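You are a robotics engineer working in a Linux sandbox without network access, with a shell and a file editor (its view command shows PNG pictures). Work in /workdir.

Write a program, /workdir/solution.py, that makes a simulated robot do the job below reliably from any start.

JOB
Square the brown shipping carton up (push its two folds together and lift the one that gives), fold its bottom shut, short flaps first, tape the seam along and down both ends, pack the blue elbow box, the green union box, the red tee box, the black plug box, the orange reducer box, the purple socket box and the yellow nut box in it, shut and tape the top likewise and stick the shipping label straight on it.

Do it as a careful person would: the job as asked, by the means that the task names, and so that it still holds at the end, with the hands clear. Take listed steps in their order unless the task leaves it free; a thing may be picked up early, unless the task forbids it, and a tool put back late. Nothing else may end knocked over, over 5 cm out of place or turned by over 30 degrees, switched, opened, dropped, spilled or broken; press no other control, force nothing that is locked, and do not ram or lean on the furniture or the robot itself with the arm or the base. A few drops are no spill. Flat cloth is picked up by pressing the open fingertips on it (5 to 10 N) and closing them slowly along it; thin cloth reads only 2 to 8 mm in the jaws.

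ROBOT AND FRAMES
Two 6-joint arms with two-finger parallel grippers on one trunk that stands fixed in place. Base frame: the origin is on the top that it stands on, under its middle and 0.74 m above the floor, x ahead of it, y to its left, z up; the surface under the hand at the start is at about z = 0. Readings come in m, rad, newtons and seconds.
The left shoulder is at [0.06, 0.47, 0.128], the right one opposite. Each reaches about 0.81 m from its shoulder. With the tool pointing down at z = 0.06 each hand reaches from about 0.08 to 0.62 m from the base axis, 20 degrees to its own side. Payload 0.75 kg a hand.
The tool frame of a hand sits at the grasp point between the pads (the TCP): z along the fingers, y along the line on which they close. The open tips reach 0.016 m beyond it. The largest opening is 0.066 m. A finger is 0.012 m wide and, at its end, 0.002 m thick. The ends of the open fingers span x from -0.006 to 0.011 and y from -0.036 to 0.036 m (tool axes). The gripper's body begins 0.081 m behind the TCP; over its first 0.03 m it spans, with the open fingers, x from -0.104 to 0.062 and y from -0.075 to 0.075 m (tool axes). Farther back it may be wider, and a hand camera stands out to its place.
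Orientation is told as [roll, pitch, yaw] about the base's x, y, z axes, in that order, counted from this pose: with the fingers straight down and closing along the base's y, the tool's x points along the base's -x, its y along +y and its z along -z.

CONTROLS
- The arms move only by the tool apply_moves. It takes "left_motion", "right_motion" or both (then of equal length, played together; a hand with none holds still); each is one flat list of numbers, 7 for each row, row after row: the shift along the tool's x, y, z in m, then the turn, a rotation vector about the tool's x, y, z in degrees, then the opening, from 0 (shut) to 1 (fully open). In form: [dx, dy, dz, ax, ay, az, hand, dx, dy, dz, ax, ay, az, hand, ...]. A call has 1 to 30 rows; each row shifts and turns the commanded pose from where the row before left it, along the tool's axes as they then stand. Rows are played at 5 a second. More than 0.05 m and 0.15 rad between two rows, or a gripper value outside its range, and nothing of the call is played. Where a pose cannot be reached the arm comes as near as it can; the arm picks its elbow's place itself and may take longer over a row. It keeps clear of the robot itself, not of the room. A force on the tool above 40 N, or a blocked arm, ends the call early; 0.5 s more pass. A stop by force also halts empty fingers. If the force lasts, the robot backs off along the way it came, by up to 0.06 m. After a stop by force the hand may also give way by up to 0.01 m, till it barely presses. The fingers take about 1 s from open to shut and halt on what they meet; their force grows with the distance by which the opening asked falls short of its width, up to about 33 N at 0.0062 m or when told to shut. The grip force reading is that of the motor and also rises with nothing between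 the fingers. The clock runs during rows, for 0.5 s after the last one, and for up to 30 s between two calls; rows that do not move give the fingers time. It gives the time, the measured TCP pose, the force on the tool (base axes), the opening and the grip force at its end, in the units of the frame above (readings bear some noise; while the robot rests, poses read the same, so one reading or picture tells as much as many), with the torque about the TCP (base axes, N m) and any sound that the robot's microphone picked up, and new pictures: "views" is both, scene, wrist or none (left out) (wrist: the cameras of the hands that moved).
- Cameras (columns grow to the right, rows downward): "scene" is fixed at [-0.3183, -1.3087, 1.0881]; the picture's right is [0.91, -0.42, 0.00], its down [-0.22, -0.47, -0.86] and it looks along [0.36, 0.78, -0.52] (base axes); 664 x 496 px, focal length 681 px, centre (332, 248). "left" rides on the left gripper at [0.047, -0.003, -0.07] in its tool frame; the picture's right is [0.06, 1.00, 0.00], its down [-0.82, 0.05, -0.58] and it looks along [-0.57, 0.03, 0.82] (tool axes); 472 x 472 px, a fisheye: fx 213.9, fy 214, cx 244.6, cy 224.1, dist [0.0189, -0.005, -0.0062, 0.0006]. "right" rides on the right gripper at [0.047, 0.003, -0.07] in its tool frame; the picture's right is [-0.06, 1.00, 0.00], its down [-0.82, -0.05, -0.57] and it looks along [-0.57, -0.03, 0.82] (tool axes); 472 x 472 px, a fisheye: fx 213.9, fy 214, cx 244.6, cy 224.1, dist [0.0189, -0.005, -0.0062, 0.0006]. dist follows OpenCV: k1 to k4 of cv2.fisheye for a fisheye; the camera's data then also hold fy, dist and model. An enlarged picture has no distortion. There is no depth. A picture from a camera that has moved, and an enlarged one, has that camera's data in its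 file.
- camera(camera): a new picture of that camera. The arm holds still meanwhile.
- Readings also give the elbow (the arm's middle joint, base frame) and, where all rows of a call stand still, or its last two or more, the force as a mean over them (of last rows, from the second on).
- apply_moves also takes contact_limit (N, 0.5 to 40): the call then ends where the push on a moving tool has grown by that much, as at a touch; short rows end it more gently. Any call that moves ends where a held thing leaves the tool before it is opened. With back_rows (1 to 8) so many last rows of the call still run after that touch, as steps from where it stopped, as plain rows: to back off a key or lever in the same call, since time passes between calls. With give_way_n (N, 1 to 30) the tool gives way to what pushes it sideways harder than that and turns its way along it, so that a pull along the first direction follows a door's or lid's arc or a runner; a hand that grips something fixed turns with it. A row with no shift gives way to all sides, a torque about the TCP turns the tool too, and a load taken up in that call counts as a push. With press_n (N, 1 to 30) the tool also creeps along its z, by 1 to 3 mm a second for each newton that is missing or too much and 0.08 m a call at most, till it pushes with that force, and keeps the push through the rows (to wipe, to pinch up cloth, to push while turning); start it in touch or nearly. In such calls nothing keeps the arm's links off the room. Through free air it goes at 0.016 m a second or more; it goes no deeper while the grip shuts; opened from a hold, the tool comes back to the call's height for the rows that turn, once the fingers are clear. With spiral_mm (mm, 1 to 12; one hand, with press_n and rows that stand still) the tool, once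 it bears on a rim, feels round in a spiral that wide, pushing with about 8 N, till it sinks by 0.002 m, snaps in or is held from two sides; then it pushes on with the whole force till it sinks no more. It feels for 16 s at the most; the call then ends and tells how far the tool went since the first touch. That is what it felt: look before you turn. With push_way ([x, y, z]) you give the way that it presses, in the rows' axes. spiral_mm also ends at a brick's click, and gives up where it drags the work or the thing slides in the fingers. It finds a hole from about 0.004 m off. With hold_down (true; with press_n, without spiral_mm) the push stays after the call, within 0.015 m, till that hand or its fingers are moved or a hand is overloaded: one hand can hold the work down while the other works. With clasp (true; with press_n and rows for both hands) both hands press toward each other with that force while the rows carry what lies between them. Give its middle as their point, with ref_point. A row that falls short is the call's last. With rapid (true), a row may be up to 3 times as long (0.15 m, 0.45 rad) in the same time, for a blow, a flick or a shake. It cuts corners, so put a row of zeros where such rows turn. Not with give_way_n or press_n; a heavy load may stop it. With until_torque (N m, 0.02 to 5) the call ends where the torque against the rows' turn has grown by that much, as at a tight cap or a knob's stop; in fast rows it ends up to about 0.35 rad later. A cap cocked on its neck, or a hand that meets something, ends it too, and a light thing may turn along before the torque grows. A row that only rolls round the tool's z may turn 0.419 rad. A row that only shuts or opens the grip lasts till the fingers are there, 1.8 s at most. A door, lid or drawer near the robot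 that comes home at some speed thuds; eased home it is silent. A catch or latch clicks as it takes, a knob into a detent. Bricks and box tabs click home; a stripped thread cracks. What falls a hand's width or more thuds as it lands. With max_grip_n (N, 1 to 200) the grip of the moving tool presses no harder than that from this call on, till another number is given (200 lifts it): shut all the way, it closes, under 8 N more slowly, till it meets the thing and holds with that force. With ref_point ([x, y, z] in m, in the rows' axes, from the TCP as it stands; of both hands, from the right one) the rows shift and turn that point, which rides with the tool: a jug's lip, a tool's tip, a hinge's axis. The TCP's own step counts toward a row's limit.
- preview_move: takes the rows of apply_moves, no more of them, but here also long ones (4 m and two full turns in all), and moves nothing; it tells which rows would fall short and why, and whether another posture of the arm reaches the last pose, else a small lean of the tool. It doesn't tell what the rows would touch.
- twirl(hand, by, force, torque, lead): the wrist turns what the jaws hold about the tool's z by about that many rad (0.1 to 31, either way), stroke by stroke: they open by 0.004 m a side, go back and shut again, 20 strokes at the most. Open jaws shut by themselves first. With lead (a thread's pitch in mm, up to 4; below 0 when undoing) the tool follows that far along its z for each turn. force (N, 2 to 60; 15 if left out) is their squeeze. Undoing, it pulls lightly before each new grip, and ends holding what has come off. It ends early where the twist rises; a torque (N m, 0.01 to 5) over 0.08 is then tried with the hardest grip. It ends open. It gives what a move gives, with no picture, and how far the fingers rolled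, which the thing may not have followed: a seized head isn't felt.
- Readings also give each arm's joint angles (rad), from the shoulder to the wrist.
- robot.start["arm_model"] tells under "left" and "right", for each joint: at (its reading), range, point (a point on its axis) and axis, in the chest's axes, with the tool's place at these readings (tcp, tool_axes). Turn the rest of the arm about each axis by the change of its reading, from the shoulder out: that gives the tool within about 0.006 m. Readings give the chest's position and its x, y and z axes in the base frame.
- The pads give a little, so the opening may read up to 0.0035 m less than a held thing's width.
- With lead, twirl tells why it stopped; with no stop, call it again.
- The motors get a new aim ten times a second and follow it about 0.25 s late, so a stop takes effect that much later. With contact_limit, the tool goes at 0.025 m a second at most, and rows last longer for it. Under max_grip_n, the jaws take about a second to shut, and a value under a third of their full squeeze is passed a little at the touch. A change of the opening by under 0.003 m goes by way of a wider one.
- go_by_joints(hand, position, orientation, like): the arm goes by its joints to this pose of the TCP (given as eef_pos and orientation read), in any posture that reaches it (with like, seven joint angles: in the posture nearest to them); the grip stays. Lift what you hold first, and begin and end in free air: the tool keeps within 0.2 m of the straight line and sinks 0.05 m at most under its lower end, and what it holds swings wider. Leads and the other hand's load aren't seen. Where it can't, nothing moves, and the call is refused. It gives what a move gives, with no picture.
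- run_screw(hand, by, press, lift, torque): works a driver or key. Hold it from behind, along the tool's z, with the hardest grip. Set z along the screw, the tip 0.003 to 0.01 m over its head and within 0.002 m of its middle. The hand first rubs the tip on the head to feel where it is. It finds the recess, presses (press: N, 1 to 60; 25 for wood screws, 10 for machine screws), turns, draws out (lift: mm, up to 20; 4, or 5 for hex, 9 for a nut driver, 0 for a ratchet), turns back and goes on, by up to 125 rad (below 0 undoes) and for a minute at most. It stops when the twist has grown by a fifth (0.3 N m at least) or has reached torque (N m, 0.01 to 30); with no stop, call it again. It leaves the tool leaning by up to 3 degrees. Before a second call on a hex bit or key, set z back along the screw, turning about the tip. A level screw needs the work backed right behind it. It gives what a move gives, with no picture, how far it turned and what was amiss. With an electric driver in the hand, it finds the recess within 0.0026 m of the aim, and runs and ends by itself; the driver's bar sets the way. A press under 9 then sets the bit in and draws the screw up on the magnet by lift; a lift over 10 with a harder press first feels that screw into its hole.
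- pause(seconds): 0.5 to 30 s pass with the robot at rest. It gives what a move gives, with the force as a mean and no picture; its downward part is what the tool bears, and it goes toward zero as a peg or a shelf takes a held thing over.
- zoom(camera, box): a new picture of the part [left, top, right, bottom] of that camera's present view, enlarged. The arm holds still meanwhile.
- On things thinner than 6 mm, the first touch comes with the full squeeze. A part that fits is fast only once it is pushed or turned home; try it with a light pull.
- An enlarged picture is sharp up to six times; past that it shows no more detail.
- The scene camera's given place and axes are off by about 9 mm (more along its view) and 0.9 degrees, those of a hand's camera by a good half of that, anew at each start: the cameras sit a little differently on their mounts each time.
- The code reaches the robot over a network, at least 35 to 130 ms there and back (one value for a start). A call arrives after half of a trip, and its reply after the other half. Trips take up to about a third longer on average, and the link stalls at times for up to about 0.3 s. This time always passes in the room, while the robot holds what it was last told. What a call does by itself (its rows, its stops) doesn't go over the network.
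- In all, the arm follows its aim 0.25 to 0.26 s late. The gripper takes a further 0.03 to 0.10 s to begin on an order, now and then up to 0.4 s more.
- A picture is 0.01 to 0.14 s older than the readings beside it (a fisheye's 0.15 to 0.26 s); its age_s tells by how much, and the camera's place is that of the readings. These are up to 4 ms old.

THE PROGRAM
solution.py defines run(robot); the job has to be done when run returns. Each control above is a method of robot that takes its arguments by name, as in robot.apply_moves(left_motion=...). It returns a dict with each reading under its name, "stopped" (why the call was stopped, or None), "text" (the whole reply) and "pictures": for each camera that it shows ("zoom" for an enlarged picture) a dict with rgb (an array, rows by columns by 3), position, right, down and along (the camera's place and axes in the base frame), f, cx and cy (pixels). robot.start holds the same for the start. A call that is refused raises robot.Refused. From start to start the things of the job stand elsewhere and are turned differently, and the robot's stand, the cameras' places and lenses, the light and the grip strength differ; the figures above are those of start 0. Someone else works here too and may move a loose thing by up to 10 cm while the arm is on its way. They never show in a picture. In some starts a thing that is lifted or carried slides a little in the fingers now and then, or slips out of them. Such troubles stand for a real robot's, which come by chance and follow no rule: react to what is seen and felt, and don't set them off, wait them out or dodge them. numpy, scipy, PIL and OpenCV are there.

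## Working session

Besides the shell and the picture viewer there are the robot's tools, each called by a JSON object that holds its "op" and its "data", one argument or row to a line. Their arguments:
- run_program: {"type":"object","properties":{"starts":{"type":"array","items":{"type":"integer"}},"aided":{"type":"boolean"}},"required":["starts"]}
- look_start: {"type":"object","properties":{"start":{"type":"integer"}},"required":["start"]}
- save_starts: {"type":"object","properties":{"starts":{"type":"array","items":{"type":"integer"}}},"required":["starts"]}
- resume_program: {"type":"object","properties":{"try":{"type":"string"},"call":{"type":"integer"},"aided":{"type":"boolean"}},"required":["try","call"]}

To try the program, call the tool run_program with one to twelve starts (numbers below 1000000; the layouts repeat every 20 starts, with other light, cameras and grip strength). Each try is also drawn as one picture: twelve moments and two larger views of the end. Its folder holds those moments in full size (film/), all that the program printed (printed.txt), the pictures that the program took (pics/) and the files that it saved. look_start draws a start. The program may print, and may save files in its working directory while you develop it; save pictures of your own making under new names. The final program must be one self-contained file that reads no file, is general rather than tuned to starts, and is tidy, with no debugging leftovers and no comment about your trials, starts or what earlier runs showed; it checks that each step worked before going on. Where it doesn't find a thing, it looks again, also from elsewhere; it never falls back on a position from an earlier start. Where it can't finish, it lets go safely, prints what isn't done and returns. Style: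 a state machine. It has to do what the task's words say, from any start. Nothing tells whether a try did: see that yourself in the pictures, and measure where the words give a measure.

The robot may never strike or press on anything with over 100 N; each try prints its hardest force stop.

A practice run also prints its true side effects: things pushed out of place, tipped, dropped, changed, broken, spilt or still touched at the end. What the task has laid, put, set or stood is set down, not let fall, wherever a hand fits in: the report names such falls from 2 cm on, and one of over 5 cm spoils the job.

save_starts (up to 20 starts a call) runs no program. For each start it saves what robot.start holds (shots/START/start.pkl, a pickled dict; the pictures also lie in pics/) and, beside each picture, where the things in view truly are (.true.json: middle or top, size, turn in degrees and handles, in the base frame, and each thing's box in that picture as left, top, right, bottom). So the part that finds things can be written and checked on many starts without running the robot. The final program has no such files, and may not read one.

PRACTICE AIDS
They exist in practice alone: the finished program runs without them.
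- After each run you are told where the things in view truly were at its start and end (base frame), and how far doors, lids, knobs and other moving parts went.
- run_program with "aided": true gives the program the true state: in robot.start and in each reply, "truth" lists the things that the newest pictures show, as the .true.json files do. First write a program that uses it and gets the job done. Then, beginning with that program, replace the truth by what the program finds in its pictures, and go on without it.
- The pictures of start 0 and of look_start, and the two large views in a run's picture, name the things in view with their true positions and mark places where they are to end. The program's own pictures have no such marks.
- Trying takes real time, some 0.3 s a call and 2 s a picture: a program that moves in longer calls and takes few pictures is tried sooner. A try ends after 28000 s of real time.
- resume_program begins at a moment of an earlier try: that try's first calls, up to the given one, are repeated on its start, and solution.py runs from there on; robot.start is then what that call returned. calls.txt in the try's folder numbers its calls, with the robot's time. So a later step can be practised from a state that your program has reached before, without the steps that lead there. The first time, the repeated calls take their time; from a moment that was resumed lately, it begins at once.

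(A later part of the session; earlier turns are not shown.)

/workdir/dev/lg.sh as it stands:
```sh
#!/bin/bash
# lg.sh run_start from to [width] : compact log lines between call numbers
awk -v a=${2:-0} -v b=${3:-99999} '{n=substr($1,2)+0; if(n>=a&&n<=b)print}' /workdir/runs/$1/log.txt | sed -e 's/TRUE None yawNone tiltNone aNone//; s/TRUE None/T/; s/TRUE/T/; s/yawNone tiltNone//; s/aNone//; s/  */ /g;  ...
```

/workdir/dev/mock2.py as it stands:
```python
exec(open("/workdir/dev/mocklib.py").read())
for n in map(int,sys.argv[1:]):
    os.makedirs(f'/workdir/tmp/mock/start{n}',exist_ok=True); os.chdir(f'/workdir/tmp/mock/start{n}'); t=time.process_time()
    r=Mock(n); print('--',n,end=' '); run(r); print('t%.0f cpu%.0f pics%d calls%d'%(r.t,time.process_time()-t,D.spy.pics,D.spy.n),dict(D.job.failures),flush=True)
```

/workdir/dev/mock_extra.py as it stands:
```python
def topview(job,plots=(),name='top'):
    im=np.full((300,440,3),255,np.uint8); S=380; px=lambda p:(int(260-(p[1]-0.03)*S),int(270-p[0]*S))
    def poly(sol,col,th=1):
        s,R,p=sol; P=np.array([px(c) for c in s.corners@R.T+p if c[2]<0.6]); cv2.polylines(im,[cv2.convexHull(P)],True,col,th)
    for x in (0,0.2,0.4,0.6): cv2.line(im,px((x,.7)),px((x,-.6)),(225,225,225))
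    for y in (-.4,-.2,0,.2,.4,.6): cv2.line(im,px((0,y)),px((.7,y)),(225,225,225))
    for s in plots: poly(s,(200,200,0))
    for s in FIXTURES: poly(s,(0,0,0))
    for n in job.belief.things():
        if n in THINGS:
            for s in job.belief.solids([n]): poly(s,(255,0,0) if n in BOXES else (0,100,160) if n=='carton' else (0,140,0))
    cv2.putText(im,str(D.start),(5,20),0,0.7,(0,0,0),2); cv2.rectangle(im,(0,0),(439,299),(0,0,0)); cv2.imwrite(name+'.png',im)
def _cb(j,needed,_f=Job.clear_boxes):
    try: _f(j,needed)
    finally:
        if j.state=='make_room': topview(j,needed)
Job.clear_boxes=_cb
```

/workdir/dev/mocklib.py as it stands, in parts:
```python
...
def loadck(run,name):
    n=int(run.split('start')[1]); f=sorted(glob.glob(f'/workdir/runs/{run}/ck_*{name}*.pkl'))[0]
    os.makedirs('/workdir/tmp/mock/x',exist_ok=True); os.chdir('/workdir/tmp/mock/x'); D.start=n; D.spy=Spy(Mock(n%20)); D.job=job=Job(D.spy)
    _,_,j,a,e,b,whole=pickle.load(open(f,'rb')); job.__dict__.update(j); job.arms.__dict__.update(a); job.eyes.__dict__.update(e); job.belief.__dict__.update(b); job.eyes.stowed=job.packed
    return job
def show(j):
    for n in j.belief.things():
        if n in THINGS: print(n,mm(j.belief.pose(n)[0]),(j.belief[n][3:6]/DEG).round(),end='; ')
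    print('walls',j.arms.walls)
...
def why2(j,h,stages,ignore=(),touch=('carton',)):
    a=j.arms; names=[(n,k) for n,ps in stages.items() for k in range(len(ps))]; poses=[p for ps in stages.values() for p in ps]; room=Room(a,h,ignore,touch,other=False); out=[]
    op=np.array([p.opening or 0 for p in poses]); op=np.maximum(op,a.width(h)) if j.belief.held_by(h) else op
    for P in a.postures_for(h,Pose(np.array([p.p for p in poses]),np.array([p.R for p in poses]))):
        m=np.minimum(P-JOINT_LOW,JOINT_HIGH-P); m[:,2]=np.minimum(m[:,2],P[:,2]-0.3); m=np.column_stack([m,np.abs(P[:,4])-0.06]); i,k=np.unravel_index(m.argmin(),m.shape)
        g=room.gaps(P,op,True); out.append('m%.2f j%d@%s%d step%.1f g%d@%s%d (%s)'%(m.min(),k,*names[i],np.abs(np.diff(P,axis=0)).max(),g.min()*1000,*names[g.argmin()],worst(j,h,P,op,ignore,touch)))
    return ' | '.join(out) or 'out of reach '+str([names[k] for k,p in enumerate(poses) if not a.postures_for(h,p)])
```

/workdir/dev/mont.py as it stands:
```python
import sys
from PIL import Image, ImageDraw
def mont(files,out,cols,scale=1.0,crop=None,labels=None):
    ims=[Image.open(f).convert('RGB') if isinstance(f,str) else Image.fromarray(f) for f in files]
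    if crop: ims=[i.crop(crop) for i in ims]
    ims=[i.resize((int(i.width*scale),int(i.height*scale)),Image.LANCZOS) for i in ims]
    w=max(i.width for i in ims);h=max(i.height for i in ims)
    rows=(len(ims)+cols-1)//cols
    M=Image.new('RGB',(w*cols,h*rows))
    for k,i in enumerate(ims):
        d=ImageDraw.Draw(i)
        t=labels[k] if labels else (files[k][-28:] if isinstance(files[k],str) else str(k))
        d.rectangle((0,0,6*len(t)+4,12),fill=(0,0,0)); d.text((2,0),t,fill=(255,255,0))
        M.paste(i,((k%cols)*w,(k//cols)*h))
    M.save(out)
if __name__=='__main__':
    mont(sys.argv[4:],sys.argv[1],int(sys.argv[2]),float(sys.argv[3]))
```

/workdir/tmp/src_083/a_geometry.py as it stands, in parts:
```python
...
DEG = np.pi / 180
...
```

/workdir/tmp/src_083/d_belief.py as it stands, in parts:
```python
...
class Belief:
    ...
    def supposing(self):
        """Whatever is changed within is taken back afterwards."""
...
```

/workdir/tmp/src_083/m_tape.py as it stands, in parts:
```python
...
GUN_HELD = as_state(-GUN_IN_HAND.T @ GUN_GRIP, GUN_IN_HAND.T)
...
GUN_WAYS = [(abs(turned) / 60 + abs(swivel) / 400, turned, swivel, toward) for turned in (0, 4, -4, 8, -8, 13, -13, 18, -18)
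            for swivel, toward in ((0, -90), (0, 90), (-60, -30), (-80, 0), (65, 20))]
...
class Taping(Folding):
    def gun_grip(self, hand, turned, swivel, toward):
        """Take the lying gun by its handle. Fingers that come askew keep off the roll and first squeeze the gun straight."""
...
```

```bash
cd /workdir; sed -n 80,100p dev/mocklib.py; ls runs/083_start13 | tr '\n' ' '; echo; tail -25 runs/083_start13/log.txt | cut -c1-220; cat tmp/t20.py
```

```text
    g=distance_outside(np.abs(c@room.axes-room.origins).reshape(*r.shape,-1,3)-room.halves)-r[...,None]; g[:,:UPPER_BALLS,:3]=1; g[:,FINGERS,room.touched]=g[:,LOAD,room.touched]=1
    i,k,s=np.unravel_index(g.argmin(),g.shape); return 'pose%d ball%d %s %d'%(i,k,names[s],g.min()*1000)
def why2(j,h,stages,ignore=(),touch=('carton',)):
    a=j.arms; names=[(n,k) for n,ps in stages.items() for k in range(len(ps))]; poses=[p for ps in stages.values() for p in ps]; room=Room(a,h,ignore,touch,other=False); out=[]
    op=np.array([p.opening or 0 for p in poses]); op=np.maximum(op,a.width(h)) if j.belief.held_by(h) else op
    for P in a.postures_for(h,Pose(np.array([p.p for p in poses]),np.array([p.R for p in poses]))):
        m=np.minimum(P-JOINT_LOW,JOINT_HIGH-P); m[:,2]=np.minimum(m[:,2],P[:,2]-0.3); m=np.column_stack([m,np.abs(P[:,4])-0.06]); i,k=np.unravel_index(m.argmin(),m.shape)
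        g=room.gaps(P,op,True); out.append('m%.2f j%d@%s%d step%.1f g%d@%s%d (%s)'%(m.min(),k,*names[i],np.abs(np.diff(P,axis=0)).max(),g.min()*1000,*names[g.argmin()],worst(j,h,P,op,ignore,touch)))
    return ' | '.join(out) or 'out of reach '+str([names[k] for k,p in enumerate(poses) if not a.postures_for(h,p)])
calls.txt ck_047_make_room.pkl ck_105_square.pkl ck_149_stand_up.pkl ck_165_fold.pkl ck_177_fold.pkl ck_193_fold.pkl ck_207_fold.pkl ck_207_take_gun.pkl film film.png log.txt looks pics printed.txt solution.py 
#185 t346    brace  l[9 7 2] w47 r[-2 -3  1] w66 TRUE [344 -29 126] yaw-52.0 tilt90 a87 bB4 fB12 lB98 rB97
#186 t348    start  r[-2 -4  1] w66 TRUE [349 -28 127] yaw-50.0 tilt90 a87 bB6 fB29 lB98 rB97
#187 t352    fold  r[0 1 9] w45 TRUE [340 -37 126] yaw-49.0 tilt90 a87 bB3 fB90 lB98 rB90
#189 t358    ease  r[ 0 -1  1] w55 TRUE [340 -38 126] yaw-49.0 tilt90 a88 bB2 fB56 lB98 rB86
#190 t361    leave  l[-2  1  1] w46 r[ 2 -2 -1] w55 TRUE [340 -38 127] yaw-49.0 tilt90 a87 fB49 lB89 rB85
#193 t361 look lrs 0.3s car 343/385 
#193 t361       carton [337 -36 127] [-49   0   0] sk87 up[48 83 -1 88] | TRUE [340 -38 127] yaw-49.0 tilt90 a87 fB49 lB89 rB85
#193 t361 ===== fold cpu 23 pics 68 real 599
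#193 t361   go l 0.96 [1, 0, 38] q[-0.6  0.3  1.3 -0.8  1.1 -1.2] r 0.97 [1, 0, 38] q[0.6 0.1 1.6 0.9 1.6 0.9]
#198 t369 look lrs 0.4s car 367/410 
#198 t369       carton [337 -36 127] [-49   0   0] sk87 up[49 83 -1 88] | TRUE [340 -38 127] yaw-49.0 tilt90 a87 fB49 lB89 rB85
#199 t372    meet  l[-1  0  0] w0 r[ 1 -2  2] w64 TRUE [335 -43 126] yaw-48.0 tilt90 a87 fB49 lB89 rB85
#200 t375    hook  r[ 0  1 11] w54 TRUE [337 -34 126] yaw-45.0 tilt90 a87 fB90 lB90 rB90
#201 t377    rise  l[2 2 1] w0 TRUE [338 -33 126] yaw-45.0 tilt90 a87 fB90 lB90 rB90
#202 t380    fold  l[ 2 -2 13] w0 TRUE [337 -32 126] yaw-44.0 tilt90 a87 bB90 fB90 lB90 rB90
#204 t403    leave  l[ 2  1 -2] w0 r[ 3 -3 -2] w64 TRUE [337 -32 127] yaw-44.0 tilt90 a88 bB53 fB53 lB89 rB89
#207 t403 look lrs 0.4s car 354/372 
#207 t403       carton [332 -30 127] [-45   0   0] sk88 up[53 90 51 84] | TRUE [337 -32 127] yaw-44.0 tilt90 a88 bB53 fB53 lB89 rB89
#207 t403 ===== fold cpu 25 pics 74 real 666
#207 t403 ===== take_gun cpu 25 pics 74 real 666
#207 t403   go r 0.97  q[ 0.4 -0.4  2.1 -0.   0.9  0. ]
#211 t408 look rs 0.2s car 204/216 
#211 t408       carton [331 -30 127] [-44   0   0] sk88 up[53 90 51 84] | TRUE [337 -32 127] yaw-44.0 tilt90 a88 bB53 fB53 lB89 rB89
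#211 t408 CRASH IndexError('list index out of range') sol:options:1772 < sol:prepare:1803 < sol:pick_gun:2639 < sol:do_take_gun:3172 < sol:step:3314 < sol:job_step:3473 < sol:run:3320 < sol:run:3520
#211 t408 END cpu 25 pics 76 real 675 {}
exec(open("/workdir/dev/mocklib.py").read())
for run,ck,name in (('083_start12','374_recover','black'),('083_start15','285_recover','green')):
    j=loadck(run,ck); show(j); print(j.belief[name],carton_text(j.belief)); print([j.level_at(*s) for s in SLOTS])
    for slot in SLOTS:
      for lean in (0,5,10):
        print(slot,lean,why2(j,'left',j.packing('left',name,slot,lean,1),touch=['carton',*j.packed]))
```

```bash
cd /workdir; cat > tmp/t21.py <<'E'
exec(open("/workdir/dev/mocklib.py").read())
j=loadck('083_start13','207_take_gun'); show(j); b=j.belief
print(b['right'][:6]/DEG)
for way in GUN_WAYS[:25]:
    st=j.gun_grip('right',*way[1:])
    with b.supposing():
        b["gun"][:], b.holder["gun"] = GUN_HELD, "right"
        print(way[1:],why2(j,'right',st,touch=()))
E
python3 tmp/t21.py; cat runs/083_start13/printed.txt | tail -20; grep -n "gun" runs/083_start13/log.txt | head -20 | cut -c1-200
```

```text
carton [332 -30 127] [-45.   0.  -0.]; gun [ 506 -304   29] [ 0.  0. -0.]; feeder [ 246 -229   37] [-81.   0.   0.]; leaflet [517 103   0] [ 2. -0. 30.]; blue [217 280  18] [-1.  0.  0.]; green [121 178  18] [-6.  0. -0.]; red [371 313  18] [59. -0.  0.]; black [464 395  18] [122.   0.  -0.]; orange [427 498  18] [106.  -0.   0.]; purple [253 382  18] [23.  0.  0.]; yellow [237 468  18] [116.  -0.   0.]; walls [0.665 0.64 ]
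[-0.783 -0.216  0.049  3.361  1.25  -3.542]
(0, 0, -90) m-0.03 j5@lift4 step6.1 g-37@hover0 (pose15 ball26 ('feeder', 0) 45) | m-0.09 j4@hover0 step0.3 g-37@hover0 (pose15 ball26 ('feeder', 0) 45)
(0, 0, 90) m-0.22 j4@lift8 step0.3 g-37@hover0 (pose15 ball9 ('leaflet', 0) 43) | m-0.59 j4@lift8 step6.1 g-37@hover0 (pose15 ball9 ('leaflet', 0) 43)
(0, -60, -30) m0.19 j5@down1 step0.3 g-37@hover0 (pose9 ball26 ('feeder', 0) 37) | m-0.09 j4@hover0 step0.3 g-37@hover0 (pose9 ball26 ('feeder', 0) 37)
(0, -80, 0) m0.19 j5@down1 step0.4 g-37@hover0 (pose9 ball26 ('feeder', 0) 44) | m-0.09 j4@hover0 step0.4 g-37@hover0 (pose9 ball26 ('feeder', 0) 44)
(0, 65, 20) m-0.21 j4@lift8 step6.0 g-37@hover0 (pose15 ball9 ('leaflet', 0) 39) | m-0.57 j4@lift8 step6.1 g-37@hover0 (pose15 ball9 ('leaflet', 0) 39)
(4, 0, -90) m-0.08 j5@lift4 step6.1 g-38@hover0 (pose15 ball26 ('feeder', 0) 47) | m-0.11 j4@hover0 step0.3 g-38@hover0 (pose15 ball26 ('feeder', 0) 47)
(4, 0, 90) m-0.16 j4@lift8 step0.3 g-38@hover0 (pose15 ball24 ('carton', 1) 39) | m-0.53 j4@lift8 step6.1 g-38@hover0 (pose15 ball24 ('carton', 1) 39)
(4, -60, -30) m0.13 j5@down1 step0.3 g-38@hover0 (pose9 ball26 ('feeder', 0) 34) | m-0.11 j4@hover0 step0.3 g-38@hover0 (pose9 ball26 ('feeder', 0) 34)
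(4, -80, 0) m0.13 j5@down1 step0.4 g-38@hover0 (pose9 ball26 ('feeder', 0) 39) | m-0.11 j4@hover0 step0.4 g-38@hover0 (pose9 ball26 ('feeder', 0) 39)
(4, 65, 20) m-0.16 j4@lift8 step6.0 g-38@hover0 (pose15 ball9 ('leaflet', 0) 47) | m-0.53 j4@lift8 step6.1 g-38@hover0 (pose15 ball9 ('leaflet', 0) 47)
(-4, 0, -90) m0.01 j5@lift4 step6.0 g-32@hover0 (pose15 ball26 ('feeder', 0) 43) | m-0.07 j4@hover0 step0.3 g-32@hover0 (pose15 ball26 ('feeder', 0) 43)
(-4, 0, 90) m-0.28 j4@lift8 step0.3 g-32@hover0 (pose15 ball9 ('leaflet', 0) 38) | m-0.65 j4@lift8 step6.1 g-32@hover0 (pose15 ball9 ('leaflet', 0) 38)
(-4, -60, -30) m0.24 j5@straighten4 step0.3 g-32@hover0 (pose9 ball26 ('feeder', 0) 41) | m-0.07 j4@hover0 step0.3 g-32@hover0 (pose9 ball26 ('feeder', 0) 41)
(-4, -80, 0) m0.24 j5@straighten4 step0.4 g-32@hover0 (pose2 ball26 ('feeder', 0) 45) | m-0.07 j4@hover0 step0.4 g-32@hover0 (pose2 ball26 ('feeder', 0) 45)
(-4, 65, 20) out of reach [('lift', 8)]
(8, 0, -90) m-0.05 j5@lift4 step6.1 g-39@hover0 (pose15 ball26 ('feeder', 0) 51) | m-0.12 j4@hover0 step0.3 g-39@hover0 (pose15 ball26 ('feeder', 0) 51)
(8, 0, 90) m-0.10 j4@lift8 step0.3 g-39@hover0 (pose15 ball24 ('carton', 1) 36) | m-0.47 j4@lift8 step6.1 g-39@hover0 (pose15 ball24 ('carton', 1) 36)
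(8, -60, -30) m0.08 j5@down1 step0.3 g-39@hover0 (pose9 ball26 ('feeder', 0) 32) | m-0.12 j4@hover0 step0.3 g-39@hover0 (pose9 ball26 ('feeder', 0) 32)
(8, -80, 0) m0.08 j5@down1 step0.4 g-39@hover0 (pose9 ball26 ('feeder', 0) 34) | m-0.12 j4@hover0 step0.4 g-39@hover0 (pose9 ball26 ('feeder', 0) 34)
(8, 65, 20) m-0.11 j4@lift8 step6.0 g-39@hover0 (pose15 ball7 ('carton', 4) 42) | m-0.47 j4@lift8 step6.1 g-39@hover0 (pose15 ball7 ('carton', 4) 42)
(-8, 0, -90) m0.02 j5@lift5 step6.0 g-26@hover0 (pose2 ball26 ('feeder', 0) 41) | m-0.04 j4@hover0 step0.3 g-26@hover0 (pose2 ball26 ('feeder', 0) 41)
(-8, 0, 90) m-0.34 j4@lift8 step0.3 g-26@hover0 (pose15 ball9 ('leaflet', 0) 37) | m-0.71 j4@lift8 step6.1 g-26@hover0 (pose15 ball9 ('leaflet', 0) 37)
(-8, -60, -30) m0.29 j5@straighten4 step0.3 g-26@hover0 (pose2 ball26 ('feeder', 0) 41) | m-0.04 j4@hover0 step0.3 g-26@hover0 (pose2 ball26 ('feeder', 0) 41)
(-8, -80, 0) m0.29 j5@straighten4 step0.4 g-26@hover0 (pose2 ball26 ('feeder', 0) 41) | m-0.04 j4@hover0 step0.4 g-26@hover0 (pose2 ball26 ('feeder', 0) 41)
(-8, 65, 20) out of reach [('lift', 7), ('lift', 8)]
CRASH IndexError('list index out of range')
3:#5 t7    found gun [ 482 -321   29] [ 0.  0. -0.]
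27:#27 t65 look l 0.1s car 63/64 gun 5/8 
33:#36 t85 look r 0.1s car 88/93 gun 16/23 red 9/13 bla 8/12 
176:#207 t403 ===== take_gun cpu 25 pics 74 real 666
180:#211 t408 CRASH IndexError('list index out of range') sol:options:1772 < sol:prepare:1803 < sol:pick_gun:2639 < sol:do_take_gun:3172 < sol:step:3314 < sol:job_step:3473 < sol:run:3320 < sol:run:35
```

View /workdir/runs/083_start13/film.png

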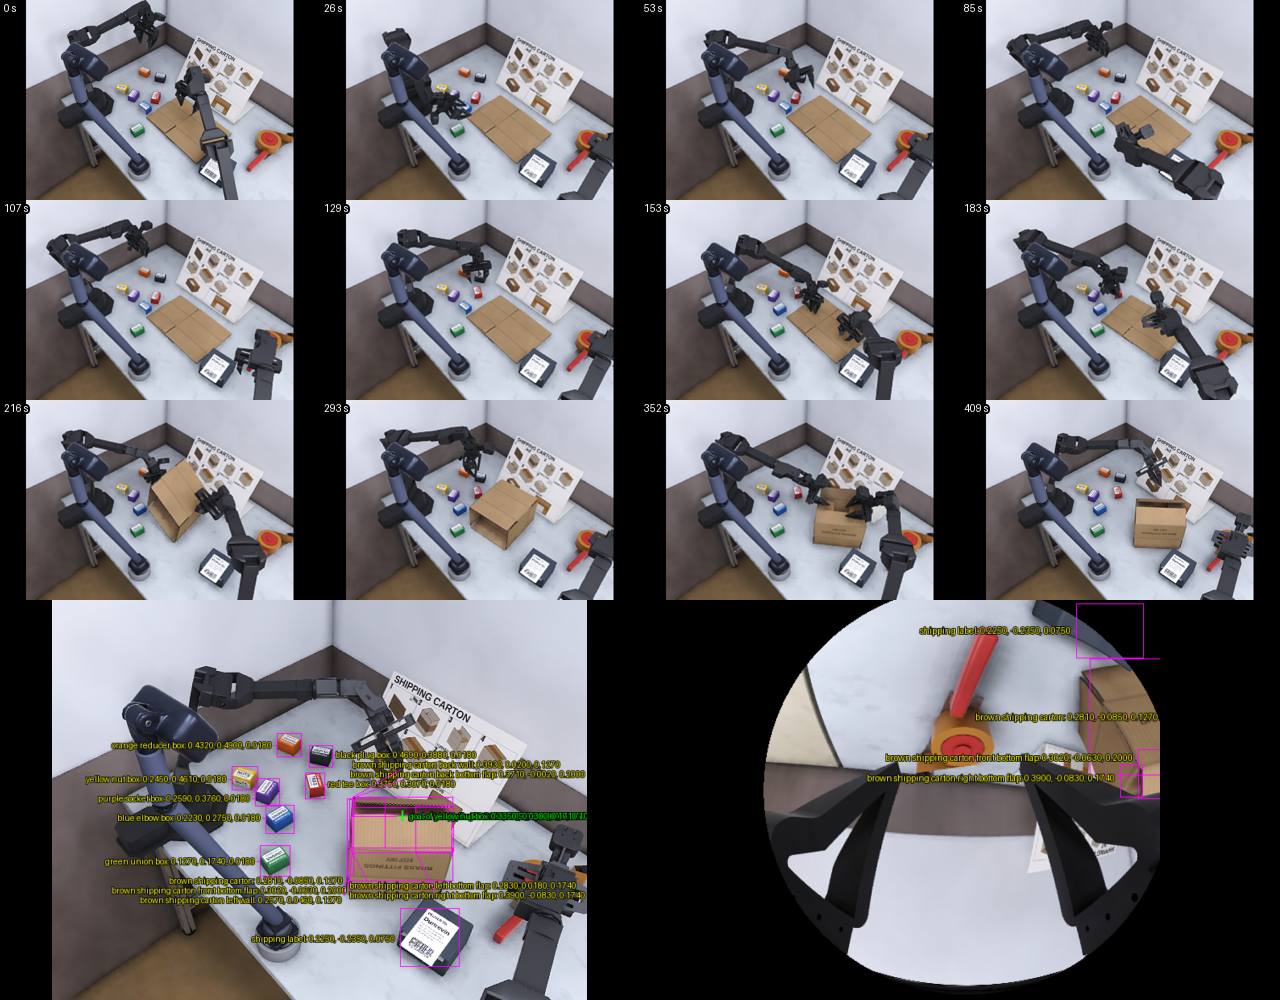

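```bash
cd /workdir; cat src/i_survey.py; grep -n "=====\|TROUBLE\|trouble" runs/083_start14/log.txt | tail -32 | cut -c1-200
```

```text
# ---------------------------------------------------------------- the first look round

WANTED = ("carton", "gun", "feeder", "leaflet", *BOXES)


class Surveying(Handwork):
    """Finds all the things, and learns the arms' reading errors by viewing them from varied postures."""

    def find_missing(self, view):
        for name in WANTED:
            if name not in self.belief or name in self.eyes.unsure:
                self.eyes.seek(name, [view])

    def take_stock(self, camera):
        view = self.eyes.look(camera)
        if "carton" not in self.belief:
            self.eyes.seek("carton", [view])
        over_bench = camera in HANDS and self.belief.tool(camera)[1][2, 2] < -0.85
        if "carton" in self.belief:
            self.eyes.study([view], fingers=over_bench)
        self.find_missing(view)
        return view

    def find_side_wall(self, view):
        """The left elbow may swing out as far as the foot of the wall, where the bright bench ends."""
        across = np.arange(0.5, 0.76, 0.002)
        pixels = view.pixels(np.array([[(x, y, 0) for y in across] for x in np.linspace(0.2, 0.6, 11)]))
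        bright = view.sample(pixels).mean(axis=2) > 0.55
        ends = [np.flatnonzero(row[:-12] & ~np.convolve(row, np.ones(12), "valid")[1:].astype(bool) & shown[12:])
                for row, shown in zip(bright, view.shows(pixels))]
        feet = np.array([across[end[0]] for end in ends if len(end)])
        if len(feet) >= 6 and (np.abs(feet - np.median(feet)) < 0.008).sum() >= 6:
            self.arms.walls[1] = np.median(feet) - 0.002

    def varied_postures(self, hand, target, count):
        """Postures that all show a point and differ as much as possible, in a short order."""
        rng, bearing = self.arms.rng, azimuth_of(target - SHOULDER[hand])
        options = [(0, [vantage(target + rng.uniform(-0.06, 0.06, 3) * FLAT, bearing + rng.uniform(-80, 80),
                                rng.uniform(32, 80), rng.uniform(0.24, 0.32), rng.uniform(-150, 150))]) for _ in range(150)]
        usable = [c.start for c in self.arms.rate(hand, options, Room(self.arms, hand), 2 * len(options)) if c.score > 0.85]
        picked = [self.arms.posture(hand)]
        weights = np.array([2.5, 2.5, 2, 0.8, 1.3, 0.5])
        for _ in range(min(count, len(usable))):
            picked.append(max(usable, key=lambda q: min(norm(weights * (q - other)) for other in picked)))
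        tours = ([picked[0], *order, picked[0]] for order in itertools.permutations(picked[1:]))
        return min(tours, key=lambda tour: np.abs(np.diff(tour, axis=0)).max(axis=1).sum())[1:-1]

    def survey(self):
        arms, belief, eyes = self.arms, self.belief, self.eyes
        for camera in ("scene", *HANDS):
            eyes.view(camera, self.robot.start["pictures"][camera])
        arms.keep_out = [fixture((0.4, 0, 0), (0.7, 1.4, 0.2)), fixture((0.58, 0.03, 0.15), (0.2, 0.6, 0.3))]
        self.open_to(dict.fromkeys(HANDS, FULL_OPENING))
        self.rest(*HANDS)
        self.find_missing(eyes.close_up(BENCH_MIDDLE, 0.45))
        for hand in HANDS:
            for attempt in range(4):
                middle = belief["carton"][:3] * FLAT if "carton" in belief else BENCH_MIDDLE
                self.face(middle + 0.06 * SIDE[hand] * Y, [hand], attempt, pitch=75)
                self.take_stock(hand)
                if "carton" in belief and "carton" not in eyes.unsure:
                    break
            else:
                raise Trouble("the carton is not to be seen")
            for q in self.varied_postures(hand, belief["carton"][:3] * FLAT, 5):
                try:
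                    arms.travel(**{hand: q})
                except NoPath:
                    continue
                self.take_stock(hand)
            for x, y in ((0.1, 0.26), (0.25, 0.36), (0.44, 0.33))[hand == "right":]:
                self.face(np.array([x, y * SIDE[hand], 0]), [hand], pitch=75)
                view = self.take_stock(hand)
                if hand == "left":
                    self.find_side_wall(view)
            self.rest(hand)
        eyes.study([eyes.close_up(BENCH_MIDDLE, 0.4)])
        for name in WANTED:
            if name not in belief and not self.search(name) and name != "leaflet":
                raise Trouble(f"the {name} is not to be seen")
        arms.keep_out = [] if "leaflet" in belief else arms.keep_out[1:]


246:#290 t520 ===== take_gun cpu 40 pics 107 real 847
256:#302 t543 ===== tape cpu 41 pics 111 real 877
285:#327 t603 ===== return_gun cpu 42 pics 115 real 987
295:#337 t628 ===== check_tape cpu 45 pics 119 real 1028
300:#343 t640 ===== turn_over cpu 45 pics 122 real 1044
314:#358 t681 ===== turn_over cpu 52 pics 128 real 1114
315:#358 t681 ===== splay cpu 52 pics 128 real 1114
324:#371 t712 ===== pack cpu 54 pics 134 real 1160
337:#388 t739 ===== pack cpu 55 pics 140 real 1198
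350:#405 t766 ===== pack cpu 56 pics 146 real 1243
363:#422 t793 ===== pack cpu 57 pics 152 real 1288
377:#438 t816 ===== pack cpu 59 pics 158 real 1329
390:#454 t839 ===== pack cpu 60 pics 164 real 1367
403:#471 t865 ===== pack cpu 62 pics 170 real 1404
416:#487 t888 ===== pack cpu 65 pics 176 real 1446
417:#487 t888 ===== fold cpu 65 pics 176 real 1446
426:#499 t905 ===== fold cpu 66 pics 182 real 1479
435:#510 t925 ===== fold cpu 68 pics 188 real 1520
448:#526 t950 ===== fold cpu 69 pics 194 real 1572
459:#540 t992 ===== fold cpu 70 pics 200 real 1646
460:#540 t992 ===== take_gun cpu 70 pics 200 real 1646
469:#551 t1014 ===== tape cpu 71 pics 204 real 1677
500:#583 t1087 ===== return_gun cpu 73 pics 208 real 1837
508:#592 t1117 TROUBLE choose:1247 < face:1727 < inspect:1739 < prepare:1807 < put_gun_back:2679 < do_return_gun:3185 :: the right arm has no way to do this
509:#592 t1117 ===== recover cpu 78 pics 212 real 1892
511:#593 t1120 ===== return_gun cpu 78 pics 212 real 1896
518:#601 t1145 TROUBLE choose:1247 < face:1727 < inspect:1739 < prepare:1807 < put_gun_back:2679 < do_return_gun:3185 :: the right arm has no way to do this
519:#601 t1145 ===== recover cpu 81 pics 216 real 1932
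521:#602 t1148 ===== return_gun cpu 81 pics 216 real 1935
528:#610 t1174 TROUBLE choose:1247 < face:1727 < inspect:1739 < prepare:1807 < put_gun_back:2679 < do_return_gun:3185 :: the right arm has no way to do this
529:#610 t1174 ===== recover cpu 84 pics 220 real 1978
531:#611 t1176 ===== give_up cpu 84 pics 220 real 1981
```

```bash
cd /workdir; dev/lg.sh 083_start14 540 640 230; ls runs/083_start14/looks | tail -22 | tr '\n' ' '
```

```text
#540 t992 look lrs 0.3s car 285/305 fee 87/132 
#540 t992 carton [330 2 53] [-50 0 0] sk92 up[54 89 53 84] | T [331 2 52] yaw-49.0 tilt90 a88 bT53 fT53 lT89 rT89
#540 t992 ===== fold cpu 70 pics 200 real 1646
#540 t992 ===== take_gun cpu 70 pics 200 real 1646
#540 t992 go r 0.96 q[0.3 -1.1 2.4 -0.1 1.3 0.1]
#544 t997 look rs 0.2s car 186/197 
#544 t997 carton [330 2 53] [-49 0 0] sk92 up[54 89 53 86] | T yaw-49.0 tilt90 a88 bT53 fB90 fT53 lT89 rT89
#544 t997 go r 1.03 [8, 0, -90] q[0.2 0.1 1.9 -0.1 1.6 2.9]
#548 t1004 look rs 0.2s car 170/181 
#548 t1004 carton [330 1 53] [-49 0 0] sk92 up[54 89 53 87] | T yaw-49.0 tilt90 a88 bT53 fT53 lT89 rT89
#549 t1007 down r[1 -1 -1] w46 T yaw-49.0 tilt90 a88 bT53 fT53 lT89 rT89
#551 t1014 lift r[0 -2 -2] w22 T yaw-49.0 tilt90 a88 bT53 fT53 lT89 rT89
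#551 t1014 ===== tape cpu 71 pics 204 real 1677
#551 t1014 go l 0.89 [0, -12, -50, 45] q[-1. 0.3 1.4 -0. 1. 0. ] r 0.93 [14] q[0.6 0. 2. -0.1 -0.9 0.1]
#558 t1031 look rls 0.4s car 242/255 gun 121/170[-2,-3,1] 
#558 t1031 carton [330 1 53] [-49 0 0] sk92 up[53 88 53 86] | T [331 2 52] yaw-49.0 tilt90 a88 bT53 fT53 lT89 rT89
#559 t1035 hold roller[166 22 58] rot[6 0 1] l[0 -1 10] w40 T [331 2 52] yaw-49.0 tilt90 a88 bT90 fT90 lT90 rT90
#560 t1037 lower roller[139 1 -44] rot[0 -8 1] r[0 0 -5] w22 T [331 2 52] yaw-49.0 tilt90 a88 bT90 fT90 lT90 rT90
#561 t1038 touch roller[128 5 -43] rot[1 -9 -1] r[4 -3 -4] w22 T [331 2 52] yaw-49.0 tilt90 a88 bT90 fT90 lT90 rT90
#562 t1039 stick roller[129 8 -44] rot[2 -9 -2] r[5 -5 -4] w23 T [331 2 52] yaw-49.0 tilt90 a88 bT90 fT90 lT90 rT90
#563 t1040 stick roller[127 11 -46] rot[3 -8 -1] r[6 -6 -4] w24 T [331 2 52] yaw-49.0 tilt90 a88 bT90 fT90 lT90 rT90
#564 t1041 apply_moves heard: rip
#564 t1041 stick roller[110 35 -40] rot[8 0 -13] r[6 -6 -5] w24 T [331 2 52] yaw-49.0 tilt90 a88 bT90 fT90 lT90 rT90
#565 t1043 climb roller[112 25 15] rot[7 -3 1] r[0 -1 -5] w22 T [331 2 52] yaw-49.0 tilt90 a88 bT90 fT90 lT90 rT90
#566 t1046 edge roller[75 27 14] rot[10 1 -1] r[0 -6 15] w22 T [331 2 52] yaw-49.0 tilt90 a88 bT90 fT90 lT90 rT90
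#567 t1048 aside roller[73 29 13] rot[10 1 0] l[0 3 -3] w0 T yaw-49.0 tilt90 bT53 fB90 fT90 lT90 rT90
#568 t1053 apply_moves heard: snap
#568 t1053 along roller[-81 28 13] rot[10 1 -1] r[0 -5 15] w22 T yaw-49.0 tilt90 bT53 fB90 fT90 lT90 rT90
#569 t1056 anchor roller[-83 27 14] rot[10 1 0] l[3 -3 18] w0 T yaw-49.0 tilt90 bT53 fB90 fT90 lT90 rT90
#570 t1059 over roller[-108 28 14] rot[10 -20 0] r[1 -5 16] w22 T yaw-49.0 tilt90 bT53 fB90 fT90 lT90 rT90
#571 t1062 tilt roller[-147 21 -11] rot[5 -35 3] r[0 0 -7] w22 T yaw-49.0 tilt90 bT53 fB90 fT90 lT90 rT90
#572 t1065 meet roller[-128 21 -19] rot[6 -49 5] r[-3 0 -4] w22 T yaw-49.0 tilt90 bT53 fB90 fT90 lT90 rT90
#573 t1067 down roller[-130 21 -51] rot[6 -50 9] r[-10 2 -4] w27 T yaw-49.0 tilt90 bT53 fB90 fT90 lT90 rT90
#574 t1068 off roller[-158 26 -57] rot[6 -41 7] r[1 0 -6] w27 T yaw-49.0 tilt90 bT53 fB90 fT90 lT90 rT90
#575 t1070 meet roller[-167 25 -52] rot[6 -35 6] r[2 0 -6] w27 T yaw-49.0 tilt90 bT53 fB90 fT90 lT90 rT90
#576 t1073 down roller[-131 25 -50] rot[6 -50 11] r[-11 2 -2] w28 T yaw-49.0 tilt90 bT53 fB90 fT90 lT90 rT90
#577 t1074 off roller[-163 28 -61] rot[6 -40 8] r[1 0 -7] w28 T yaw-49.0 tilt90 bT53 fB90 fT90 lT90 rT90
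#578 t1076 meet roller[-169 31 -56] rot[7 -34 8] r[2 -1 -7] w27 T yaw-49.0 tilt90 bT53 fB90 fT90 lT90 rT90
#579 t1080 down roller[-132 30 -46] rot[8 -51 13] r[-17 3 -1] w30 T yaw-49.0 tilt90 bT53 fB90 fT90 lT90 rT90
#580 t1081 off roller[-157 37 -57] rot[9 -42 10] r[0 0 -6] w28 T yaw-49.0 tilt90 bT53 fB90 fT90 lT90 rT90
#581 t1085 tear roller[-120 37 69] rot[10 -3 0] r[0 0 -7] w22 T yaw-49.0 tilt90 bT53 fB90 fT90 lT90 rT90
#582 t1085 snap tear T yaw-49.0 tilt90 bT53 fB90 fT90 lT90 rT90
#583 t1087 leave roller[-65 38 78] rot[10 1 0] l[0 4 -1] w0 r[1 -1 -6] w22 T yaw-49.0 tilt90 bT53 fB90 fT53 lT89 rT89
#583 t1087 ===== return_gun cpu 73 pics 208 real 1837
#583 t1087 go r 0.27 [18, 0, -90] q[-0.3 0.3 2. 0.5 1.9 2.1]
#588 t1103 found leaflet [541 -58 0] [4. 0. 30.]
#588 t1103 look rs 2.8s car 113/127 UNSURE ['gun']
#588 t1103 carton [330 2 53] [-49 0 0] sk92 up[90 89 90 89] | T yaw-49.0 tilt90 a88 bT53 fT53 lT89 rT89
#588 t1103 go r 0.95 q[0.3 -0.9 1.9 -0. 1.6 0.1]
#592 t1117 look rs 1.3s car 126/145 UNSURE ['gun']
#592 t1117 carton [330 2 53] [-49 0 0] sk92 up[90 89 89 89] | T yaw-49.0 tilt90 a88 bT53 fT53 lT89 rT89
#592 t1117 TROUBLE choose:1247 < face:1727 < inspect:1739 < prepare:1807 < put_gun_back:2679 < do_return_gun:3185 :: the right arm has no way to do this
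#592 t1117 ===== recover cpu 78 pics 212 real 1892
#593 t1120 r[-2 -1 -2] w22 T yaw-49.0 tilt90 a88 bT53 fT53 lT89 rT89
#593 t1120 ===== return_gun cpu 78 pics 212 real 1896
#593 t1120 go r 0.30 [18, 0, -90] q[-0.3 0.3 2. 0.5 1.9 2.1]
#597 t1133 look rs 1.3s car 114/127 UNSURE ['gun']
#597 t1133 carton [329 2 53] [-49 0 0] sk92 up[89 89 89 89] | T yaw-49.0 tilt90 a88 bT53 fT53 lT89 rT89
#597 t1133 go r 0.95 q[0.3 -0.9 1.9 -0. 1.6 0.1]
#601 t1145 look rs 1.1s car 125/146 UNSURE ['gun']
#601 t1145 carton [330 2 53] [-49 0 0] sk92 up[89 88 89 89] | T yaw-49.0 tilt90 a88 bT53 fT53 lT89 rT89
#601 t1145 TROUBLE choose:1247 < face:1727 < inspect:1739 < prepare:1807 < put_gun_back:2679 < do_return_gun:3185 :: the right arm has no way to do this
#601 t1145 ===== recover cpu 81 pics 216 real 1932
#602 t1148 r[-1 -1 -4] w22 T yaw-49.0 tilt90 a88 bT53 fT53 lT89 rT89
#602 t1148 ===== return_gun cpu 81 pics 216 real 1935
#602 t1148 go r 0.30 [18, 0, -90] q[-0.3 0.3 2. 0.5 1.9 2.1]
#606 t1160 look rs 1.3s car 116/127 fee 68/100 UNSURE ['gun']
#606 t1160 carton [330 1 53] [-49 0 0] sk92 up[89 88 89 89] | T yaw-49.0 tilt90 a88 bT53 fT53 lT89 rT89
#606 t1160 go r 0.95 q[0.3 -0.9 1.9 -0. 1.6 0.1]
#610 t1174 look rs 1.1s car 122/144 UNSURE ['gun']
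#610 t1174 carton [330 1 53] [-49 0 0] sk92 up[89 88 88 89] | T yaw-49.0 tilt90 a88 bT53 fT53 lT89 rT89
#610 t1174 TROUBLE choose:1247 < face:1727 < inspect:1739 < prepare:1807 < put_gun_back:2679 < do_return_gun:3185 :: the right arm has no way to do this
#610 t1174 ===== recover cpu 84 pics 220 real 1978
#611 t1176 r[0 -1 -3] w22 T yaw-49.0 tilt90 a88 bT53 fT53 lT89 rT89
#611 t1176 ===== give_up cpu 84 pics 220 real 1981
#611 t1176 go r 0.30 [18, 0, -90] q[-0.3 0.3 2. 0.5 1.9 2.1]
#615 t1188 look rs 1.3s car 114/127 UNSURE ['gun']
#615 t1188 carton [330 2 53] [-49 0 0] sk92 up[89 88 88 89] | T yaw-49.0 tilt90 a88 bT53 fT53 lT89 rT89
#615 t1188 go r 0.95 q[0.3 -0.9 1.9 -0. 1.6 0.1]
#616 t1195 apply_moves STOP stopped in row 27 (right hand): the held thing left the tool;  stopped in row 27 (right hand): the held thing left the tool; 
#620 t1209 END cpu 86 pics 222 real 2028 {('make_room', 'bottom', 0): 1, ('return_gun', 'top', 7): 3}
582_tear.jpg 588.pkl 588_r.jpg 588_s.jpg 592.pkl 592_r.jpg 592_s.jpg 597.pkl 597_r.jpg 597_s.jpg 601.pkl 601_r.jpg 601_s.jpg 606.pkl 606_r.jpg 606_s.jpg 610.pkl 610_r.jpg 610_s.jpg 615.pkl 615_r.jpg 615_s.jpg 
```

```bash
cd /workdir; cat dev/mo.sh; ls runs/083_start14/looks | sed -n '/^55[0-9]/,/^59/p' | tr '\n' ' '; dev/mo.sh 083_start14 3 0.8 '558_r*' '558_l*' '582_*' '588_r*' '588_s*' '592_r*'
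```

```text
#!/bin/bash
# mo.sh run cols scale patterns...
r=$1; c=$2; s=$3; shift 3; f=""; for p in "$@"; do f="$f $(ls /workdir/runs/$r/looks/$p*.jpg | head -1)"; done
python3 /workdir/dev/mont.py /workdir/tmp/m1.png $c $s $f
558.pkl 558_l.jpg 558_r.jpg 558_s.jpg 582_tear.jpg 588.pkl 588_r.jpg 588_s.jpg 592.pkl 
```

View /workdir/tmp/m1.png

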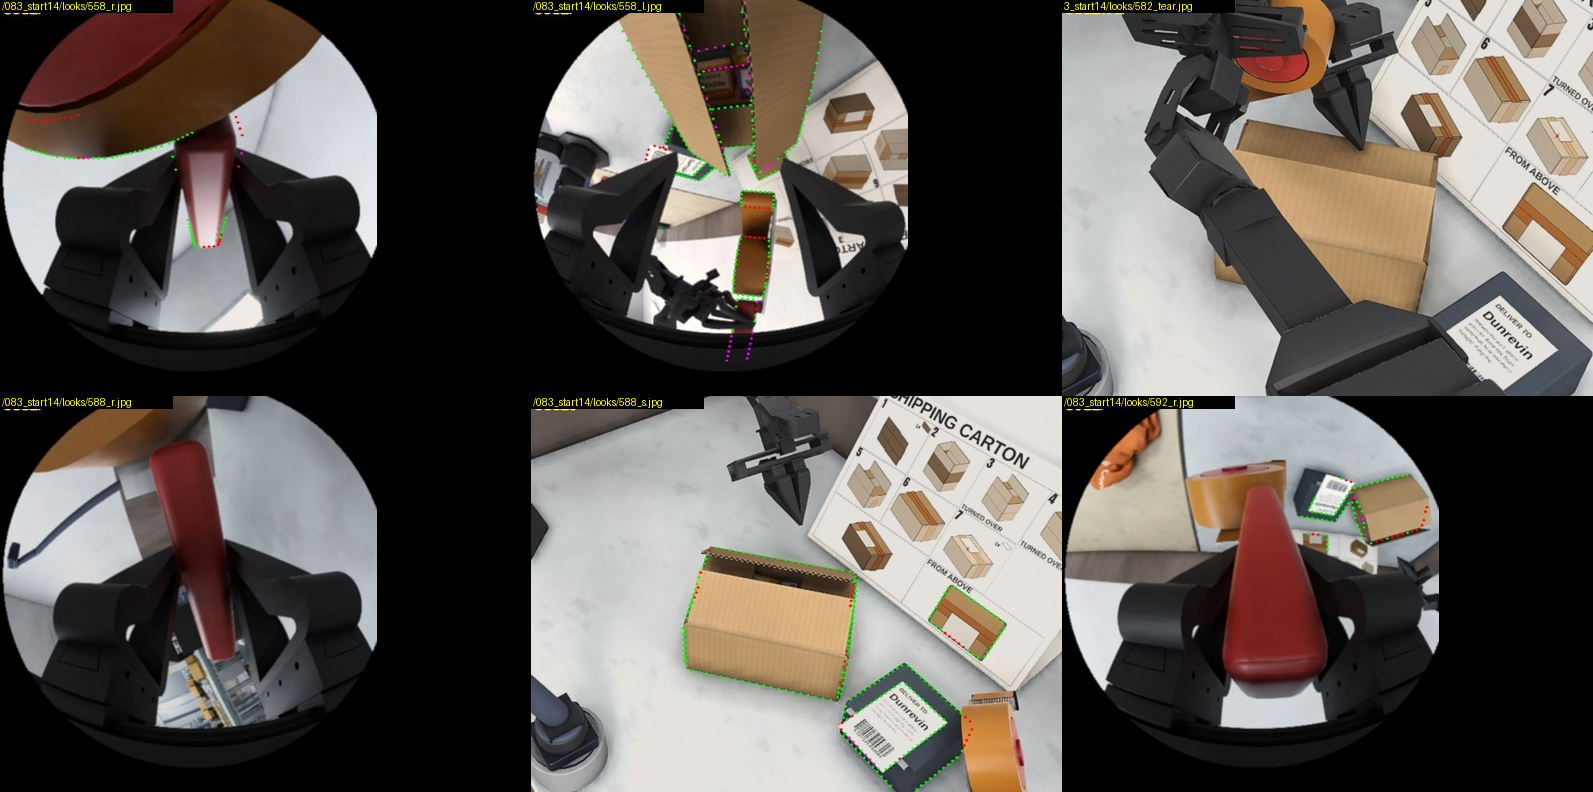

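```bash
cd /workdir; grep -n "roller" -A8 src/z_dev.py | head -40; for r in runs/080_start* runs/083_start*; do echo $r $(grep -m1 -o "grasp_force[^,]*" $r/printed.txt); grep -h " stick  \| touch  \| edge  \|heard: rip" $r/log.txt | sed -e 's/TRUE.*//; s/  */ /g; s/\[ /[/g' | awk '{ $1=""; $2=""; print }' | tr '\n' '|' | sed 's/apply_moves heard://g; s/roller//g; s/  */ /g; s/ r\[[^]]*\]//g' | cut -c1-620; echo; done
```

```text
115:def roller_text():
116-    t = D.spy.truth.get('red tape gun'); b = D.job.belief
117-    if D.job.state != 'tape' or not t or t['n'] < D.spy.n or 'gun' not in b.holder: return ''
118-    Gexp = b.pose('gun')[1]; h = np.array(t['handles'][0]) - t['centre']
119-    def res(w):
120-        G = rot(w) @ Gexp
121-        return [*((G @ [-0.093, -0.017, 0] - h) / 0.0005), (np.degrees(np.arccos(G[2, 2])) - t['tilt']) / 0.3, (np.abs(G[2]) @ t['size'] - (t['foot_top_z'][1] - t['foot_top_z'][0])) / 0.0005, *(w / 0.3), w @ Gexp[:, 0] / 0.02]
122-    G = rot(least_squares(res, np.zeros(3)).x) @ Gexp; P = t['centre'] + G @ ROLLER
123-    w = {n.split()[3]: np.array(x['centre']) for n, x in D.spy.truth.items() if n.endswith('wall') and x['n'] >= D.spy.n}; c = D.spy.truth.get(PRE)
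--
126:    R = turn(2, b['carton'][3]); return 'roller%s rot%s' % (mm((P - mid) @ R - 0.0527 * Z), (rotvec(R.T @ G @ GUN_UPRIGHT.T) / DEG).round().astype(int))
127-
128-
129-def after_follow(a, r, ctx, *args, **k):
130-    hs = [h for h in HANDS if h in k]
131:    say('  ', getattr(D, 'stage', ''), roller_text(), ' '.join('%s%s w%.0f' % (h[0], mm(a.held_back(h)), a.width(h) * 1000) for h in hs), carton_truth(D.spy.n) if D.cfg.get('truth') else '')
132-
133-
134-def script_run(self, *names, _run=Script.run, **k):
135-    for n in names:
136-        D.stage = n; _run(self, n, **k); D.stage = ''
137-        if n in D.cfg.get('snap', ()): snap(n)
138-
139-
runs/080_start0

runs/080_start1
 rip| rip| rip, rip| rip, rip, rip| rip| rip|

runs/080_start2
 rip| rip| rip| rip, rip, rip| rip| rip, rip|

runs/080_start3
 rip| rip| rip| rip, rip, rip| rip| rip, rip|

runs/080_start4

runs/080_start5
 rip| rip| rip| rip, rip, rip| rip| rip| rip| rip| rip| rip, rip, rip| rip| rip|

runs/080_start6

runs/080_start7
 rip| rip| rip, rip| rip, rip, rip| rip| rip|

runs/080_start8
 rip| rip| rip| rip, rip, rip| rip| rip| rip| rip| rip| rip, rip, rip| rip| rip|

runs/080_start9

runs/083_start10
 rip| rip| rip| rip, rip, rip| rip| rip| rip|

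runs/083_start11
 rip| rip| rip| rip, rip, rip| rip| rip|

runs/083_start12
 rip| rip| rip, rip| rip, rip, rip| rip| rip|

runs/083_start13

runs/083_start14
 rip| rip| rip| rip, rip, rip| rip| rip| rip|

runs/083_start15
 rip| rip| rip| rip, rip, rip| rip| rip| rip|

runs/083_start16
 rip| rip| rip, rip| rip, rip, rip| rip| rip| rip| rip| rip| rip| rip, rip, rip| rip| rip| rip|

runs/083_start17
 rip| rip| rip| rip, rip, rip| rip| rip| rip| rip| rip| rip, rip, rip| rip| rip, rip|

runs/083_start18
 rip| rip| rip| rip, rip, rip| rip| rip, rip|

runs/083_start19
 rip| rip| rip| rip, rip, rip| rip| rip|
```

```bash
cd /workdir; for r in runs/080_start* runs/083_start*; do echo -n "${r#runs/} "; grep -E " (stick|edge|along|down) +roller" $r/log.txt | sed -E 's/TRUE.*//; s/^#[0-9]+ t[0-9]+ +//; s/ r\[[^]]*\]//; s/roller//; s/\[ +/[/g; s/ +/ /g; s/ rot//; s/stick/S/; s/edge/E/; s/along/A/; s/down/D/' | tr -d '\n' | cut -c1-520; echo; done; grep -h "grasp_force" runs/083_start14/calls.txt | head -2 | cut -c1-200
```

```text
080_start0 
080_start1 S [127 9 -48][1 -8 -2] w22 E [69 14 12][6 2 0] w22 A [-86 12 13][5 3 0] w22 D [-127 6 -42][1 -52 3] w24 

080_start2 S [125 4 -48][0 -7 -1] w22 E [78 8 13][4 1 0] w22 A [-78 2 13][3 2 0] w22 D [-126 -4 -41][-1 -52 1] w24 

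080_start3 S [126 2 -44][0 -8 -2] w22 E [75 5 13][3 1 0] w22 A [-81 2 12][3 2 0] w22 D [-126 -5 -40][-1 -53 1] w23 

080_start4 
080_start5 S [126 -2 -43][1 -8 -3] w22 E [72 0 13][4 2 -1] w22 A [-85 1 12][4 2 -1] w22 D [-127 -9 -45][-1 -52 0] w24 S [127 2 -45][1 -8 -1] w22 E [76 7 13][6 0 0] w22 A [-84 6 12][6 1 -1] w22 D [-128 -5 -45][1 -52 4] w23 

080_start6 
080_start7 S [126 -3 -49][-1 -9 -2] w23 S [127 -1 -48][0 -9 -2] w24 E [69 7 13][5 1 1] w22 A [-85 8 13][5 1 0] w22 D [-128 3 -43][1 -53 3] w25 

080_start8 S [128 4 -44][1 -8 -2] w22 E [73 8 13][5 1 -1] w22 A [-86 6 13][4 3 -1] w22 D [-126 0 -49][0 -51 2] w24 S [127 1 -44][0 -7 -1] w22 E [76 8 13][5 0 0] w22 A [-80 9 11][5 1 0] w22 D [-125 -3 -43][0 -51 2] w24 

080_start9 
083_start10 S [126 -1 -49][0 -8 -2] w22 E [72 3 12][4 1 0] w22 A [-83 -1 12][3 2 0] w22 D [-127 -8 -42][-1 -52 1] w24 

083_start11 S [126 0 -46][0 -8 -2] w22 S [128 3 -47][0 -8 -3] w23 E [73 11 13][6 1 -1] w22 A [-84 13 13][6 2 0] w22 D [-129 9 -48][1 -51 7] w25 

083_start12 S [127 1 -48][0 -8 -1] w22 S [127 4 -50][1 -7 -2] w24 E [70 8 13][5 3 0] w22 A [-89 4 13][4 4 0] w22 D [-129 -2 -50][0 -50 6] w25 

083_start13 
083_start14 S [128 2 -45][0 -8 -2] w22 S [128 2 -46][0 -8 -2] w23 E [73 7 12][4 1 -1] w22 A [-83 4 13][3 2 0] w22 D [-127 -1 -43][-1 -52 5] w25 S [129 8 -44][2 -9 -2] w23 S [127 11 -46][3 -8 -1] w24 S [110 35 -40][8 0 -13] w24 E [75 27 14][10 1 -1] w22 A [-81 28 13][10 1 -1] w22 D [-130 21 -51][6 -50 9] w27 D [-131 25 -50][6 -50 11] w28 D [-132 30 -46][8 -51 13] w30 

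083_start15 S [129 -1 -44][0 -8 -1] w22 E [74 2 12][3 2 0] w21 A [-85 2 13][3 3 -1] w21 D [-126 -5 -39][-1 -52 0] w23 

083_start16 S [126 0 -47][0 -7 -1] w22 E [74 2 13][4 1 0] w22 A [-81 5 13][4 2 0] w22 D [-127 0 -38][1 -53 2] w23 S [127 2 -45][0 -7 -2] w22 E [76 7 13][4 1 0] w22 A [-83 9 12][4 1 -1] w22 D [-130 0 -36][1 -53 4] w23 

083_start17 S [127 0 -49][0 -8 -3] w22 E [75 10 13][5 0 0] w22 A [-79 9 13][4 0 -1] w22 D [-127 9 -37][2 -54 2] w23 S [127 1 -48][1 -8 -2] w22 E [78 14 13][7 0 0] w22 A [-80 14 13][6 1 0] w22 D [-125 2 -44][2 -51 4] w24 

083_start18 S [126 2 -46][0 -7 -2] w22 E [76 6 13][4 1 0] w22 A [-79 5 12][3 1 0] w22 D [-127 -5 -41][-1 -52 0] w23 

083_start19 S [126 3 -44][0 -7 -2] w22 E [74 5 13][4 1 1] w22 A [-81 9 13][4 2 1] w22 D [-126 1 -35][0 -53 0] w23 
```

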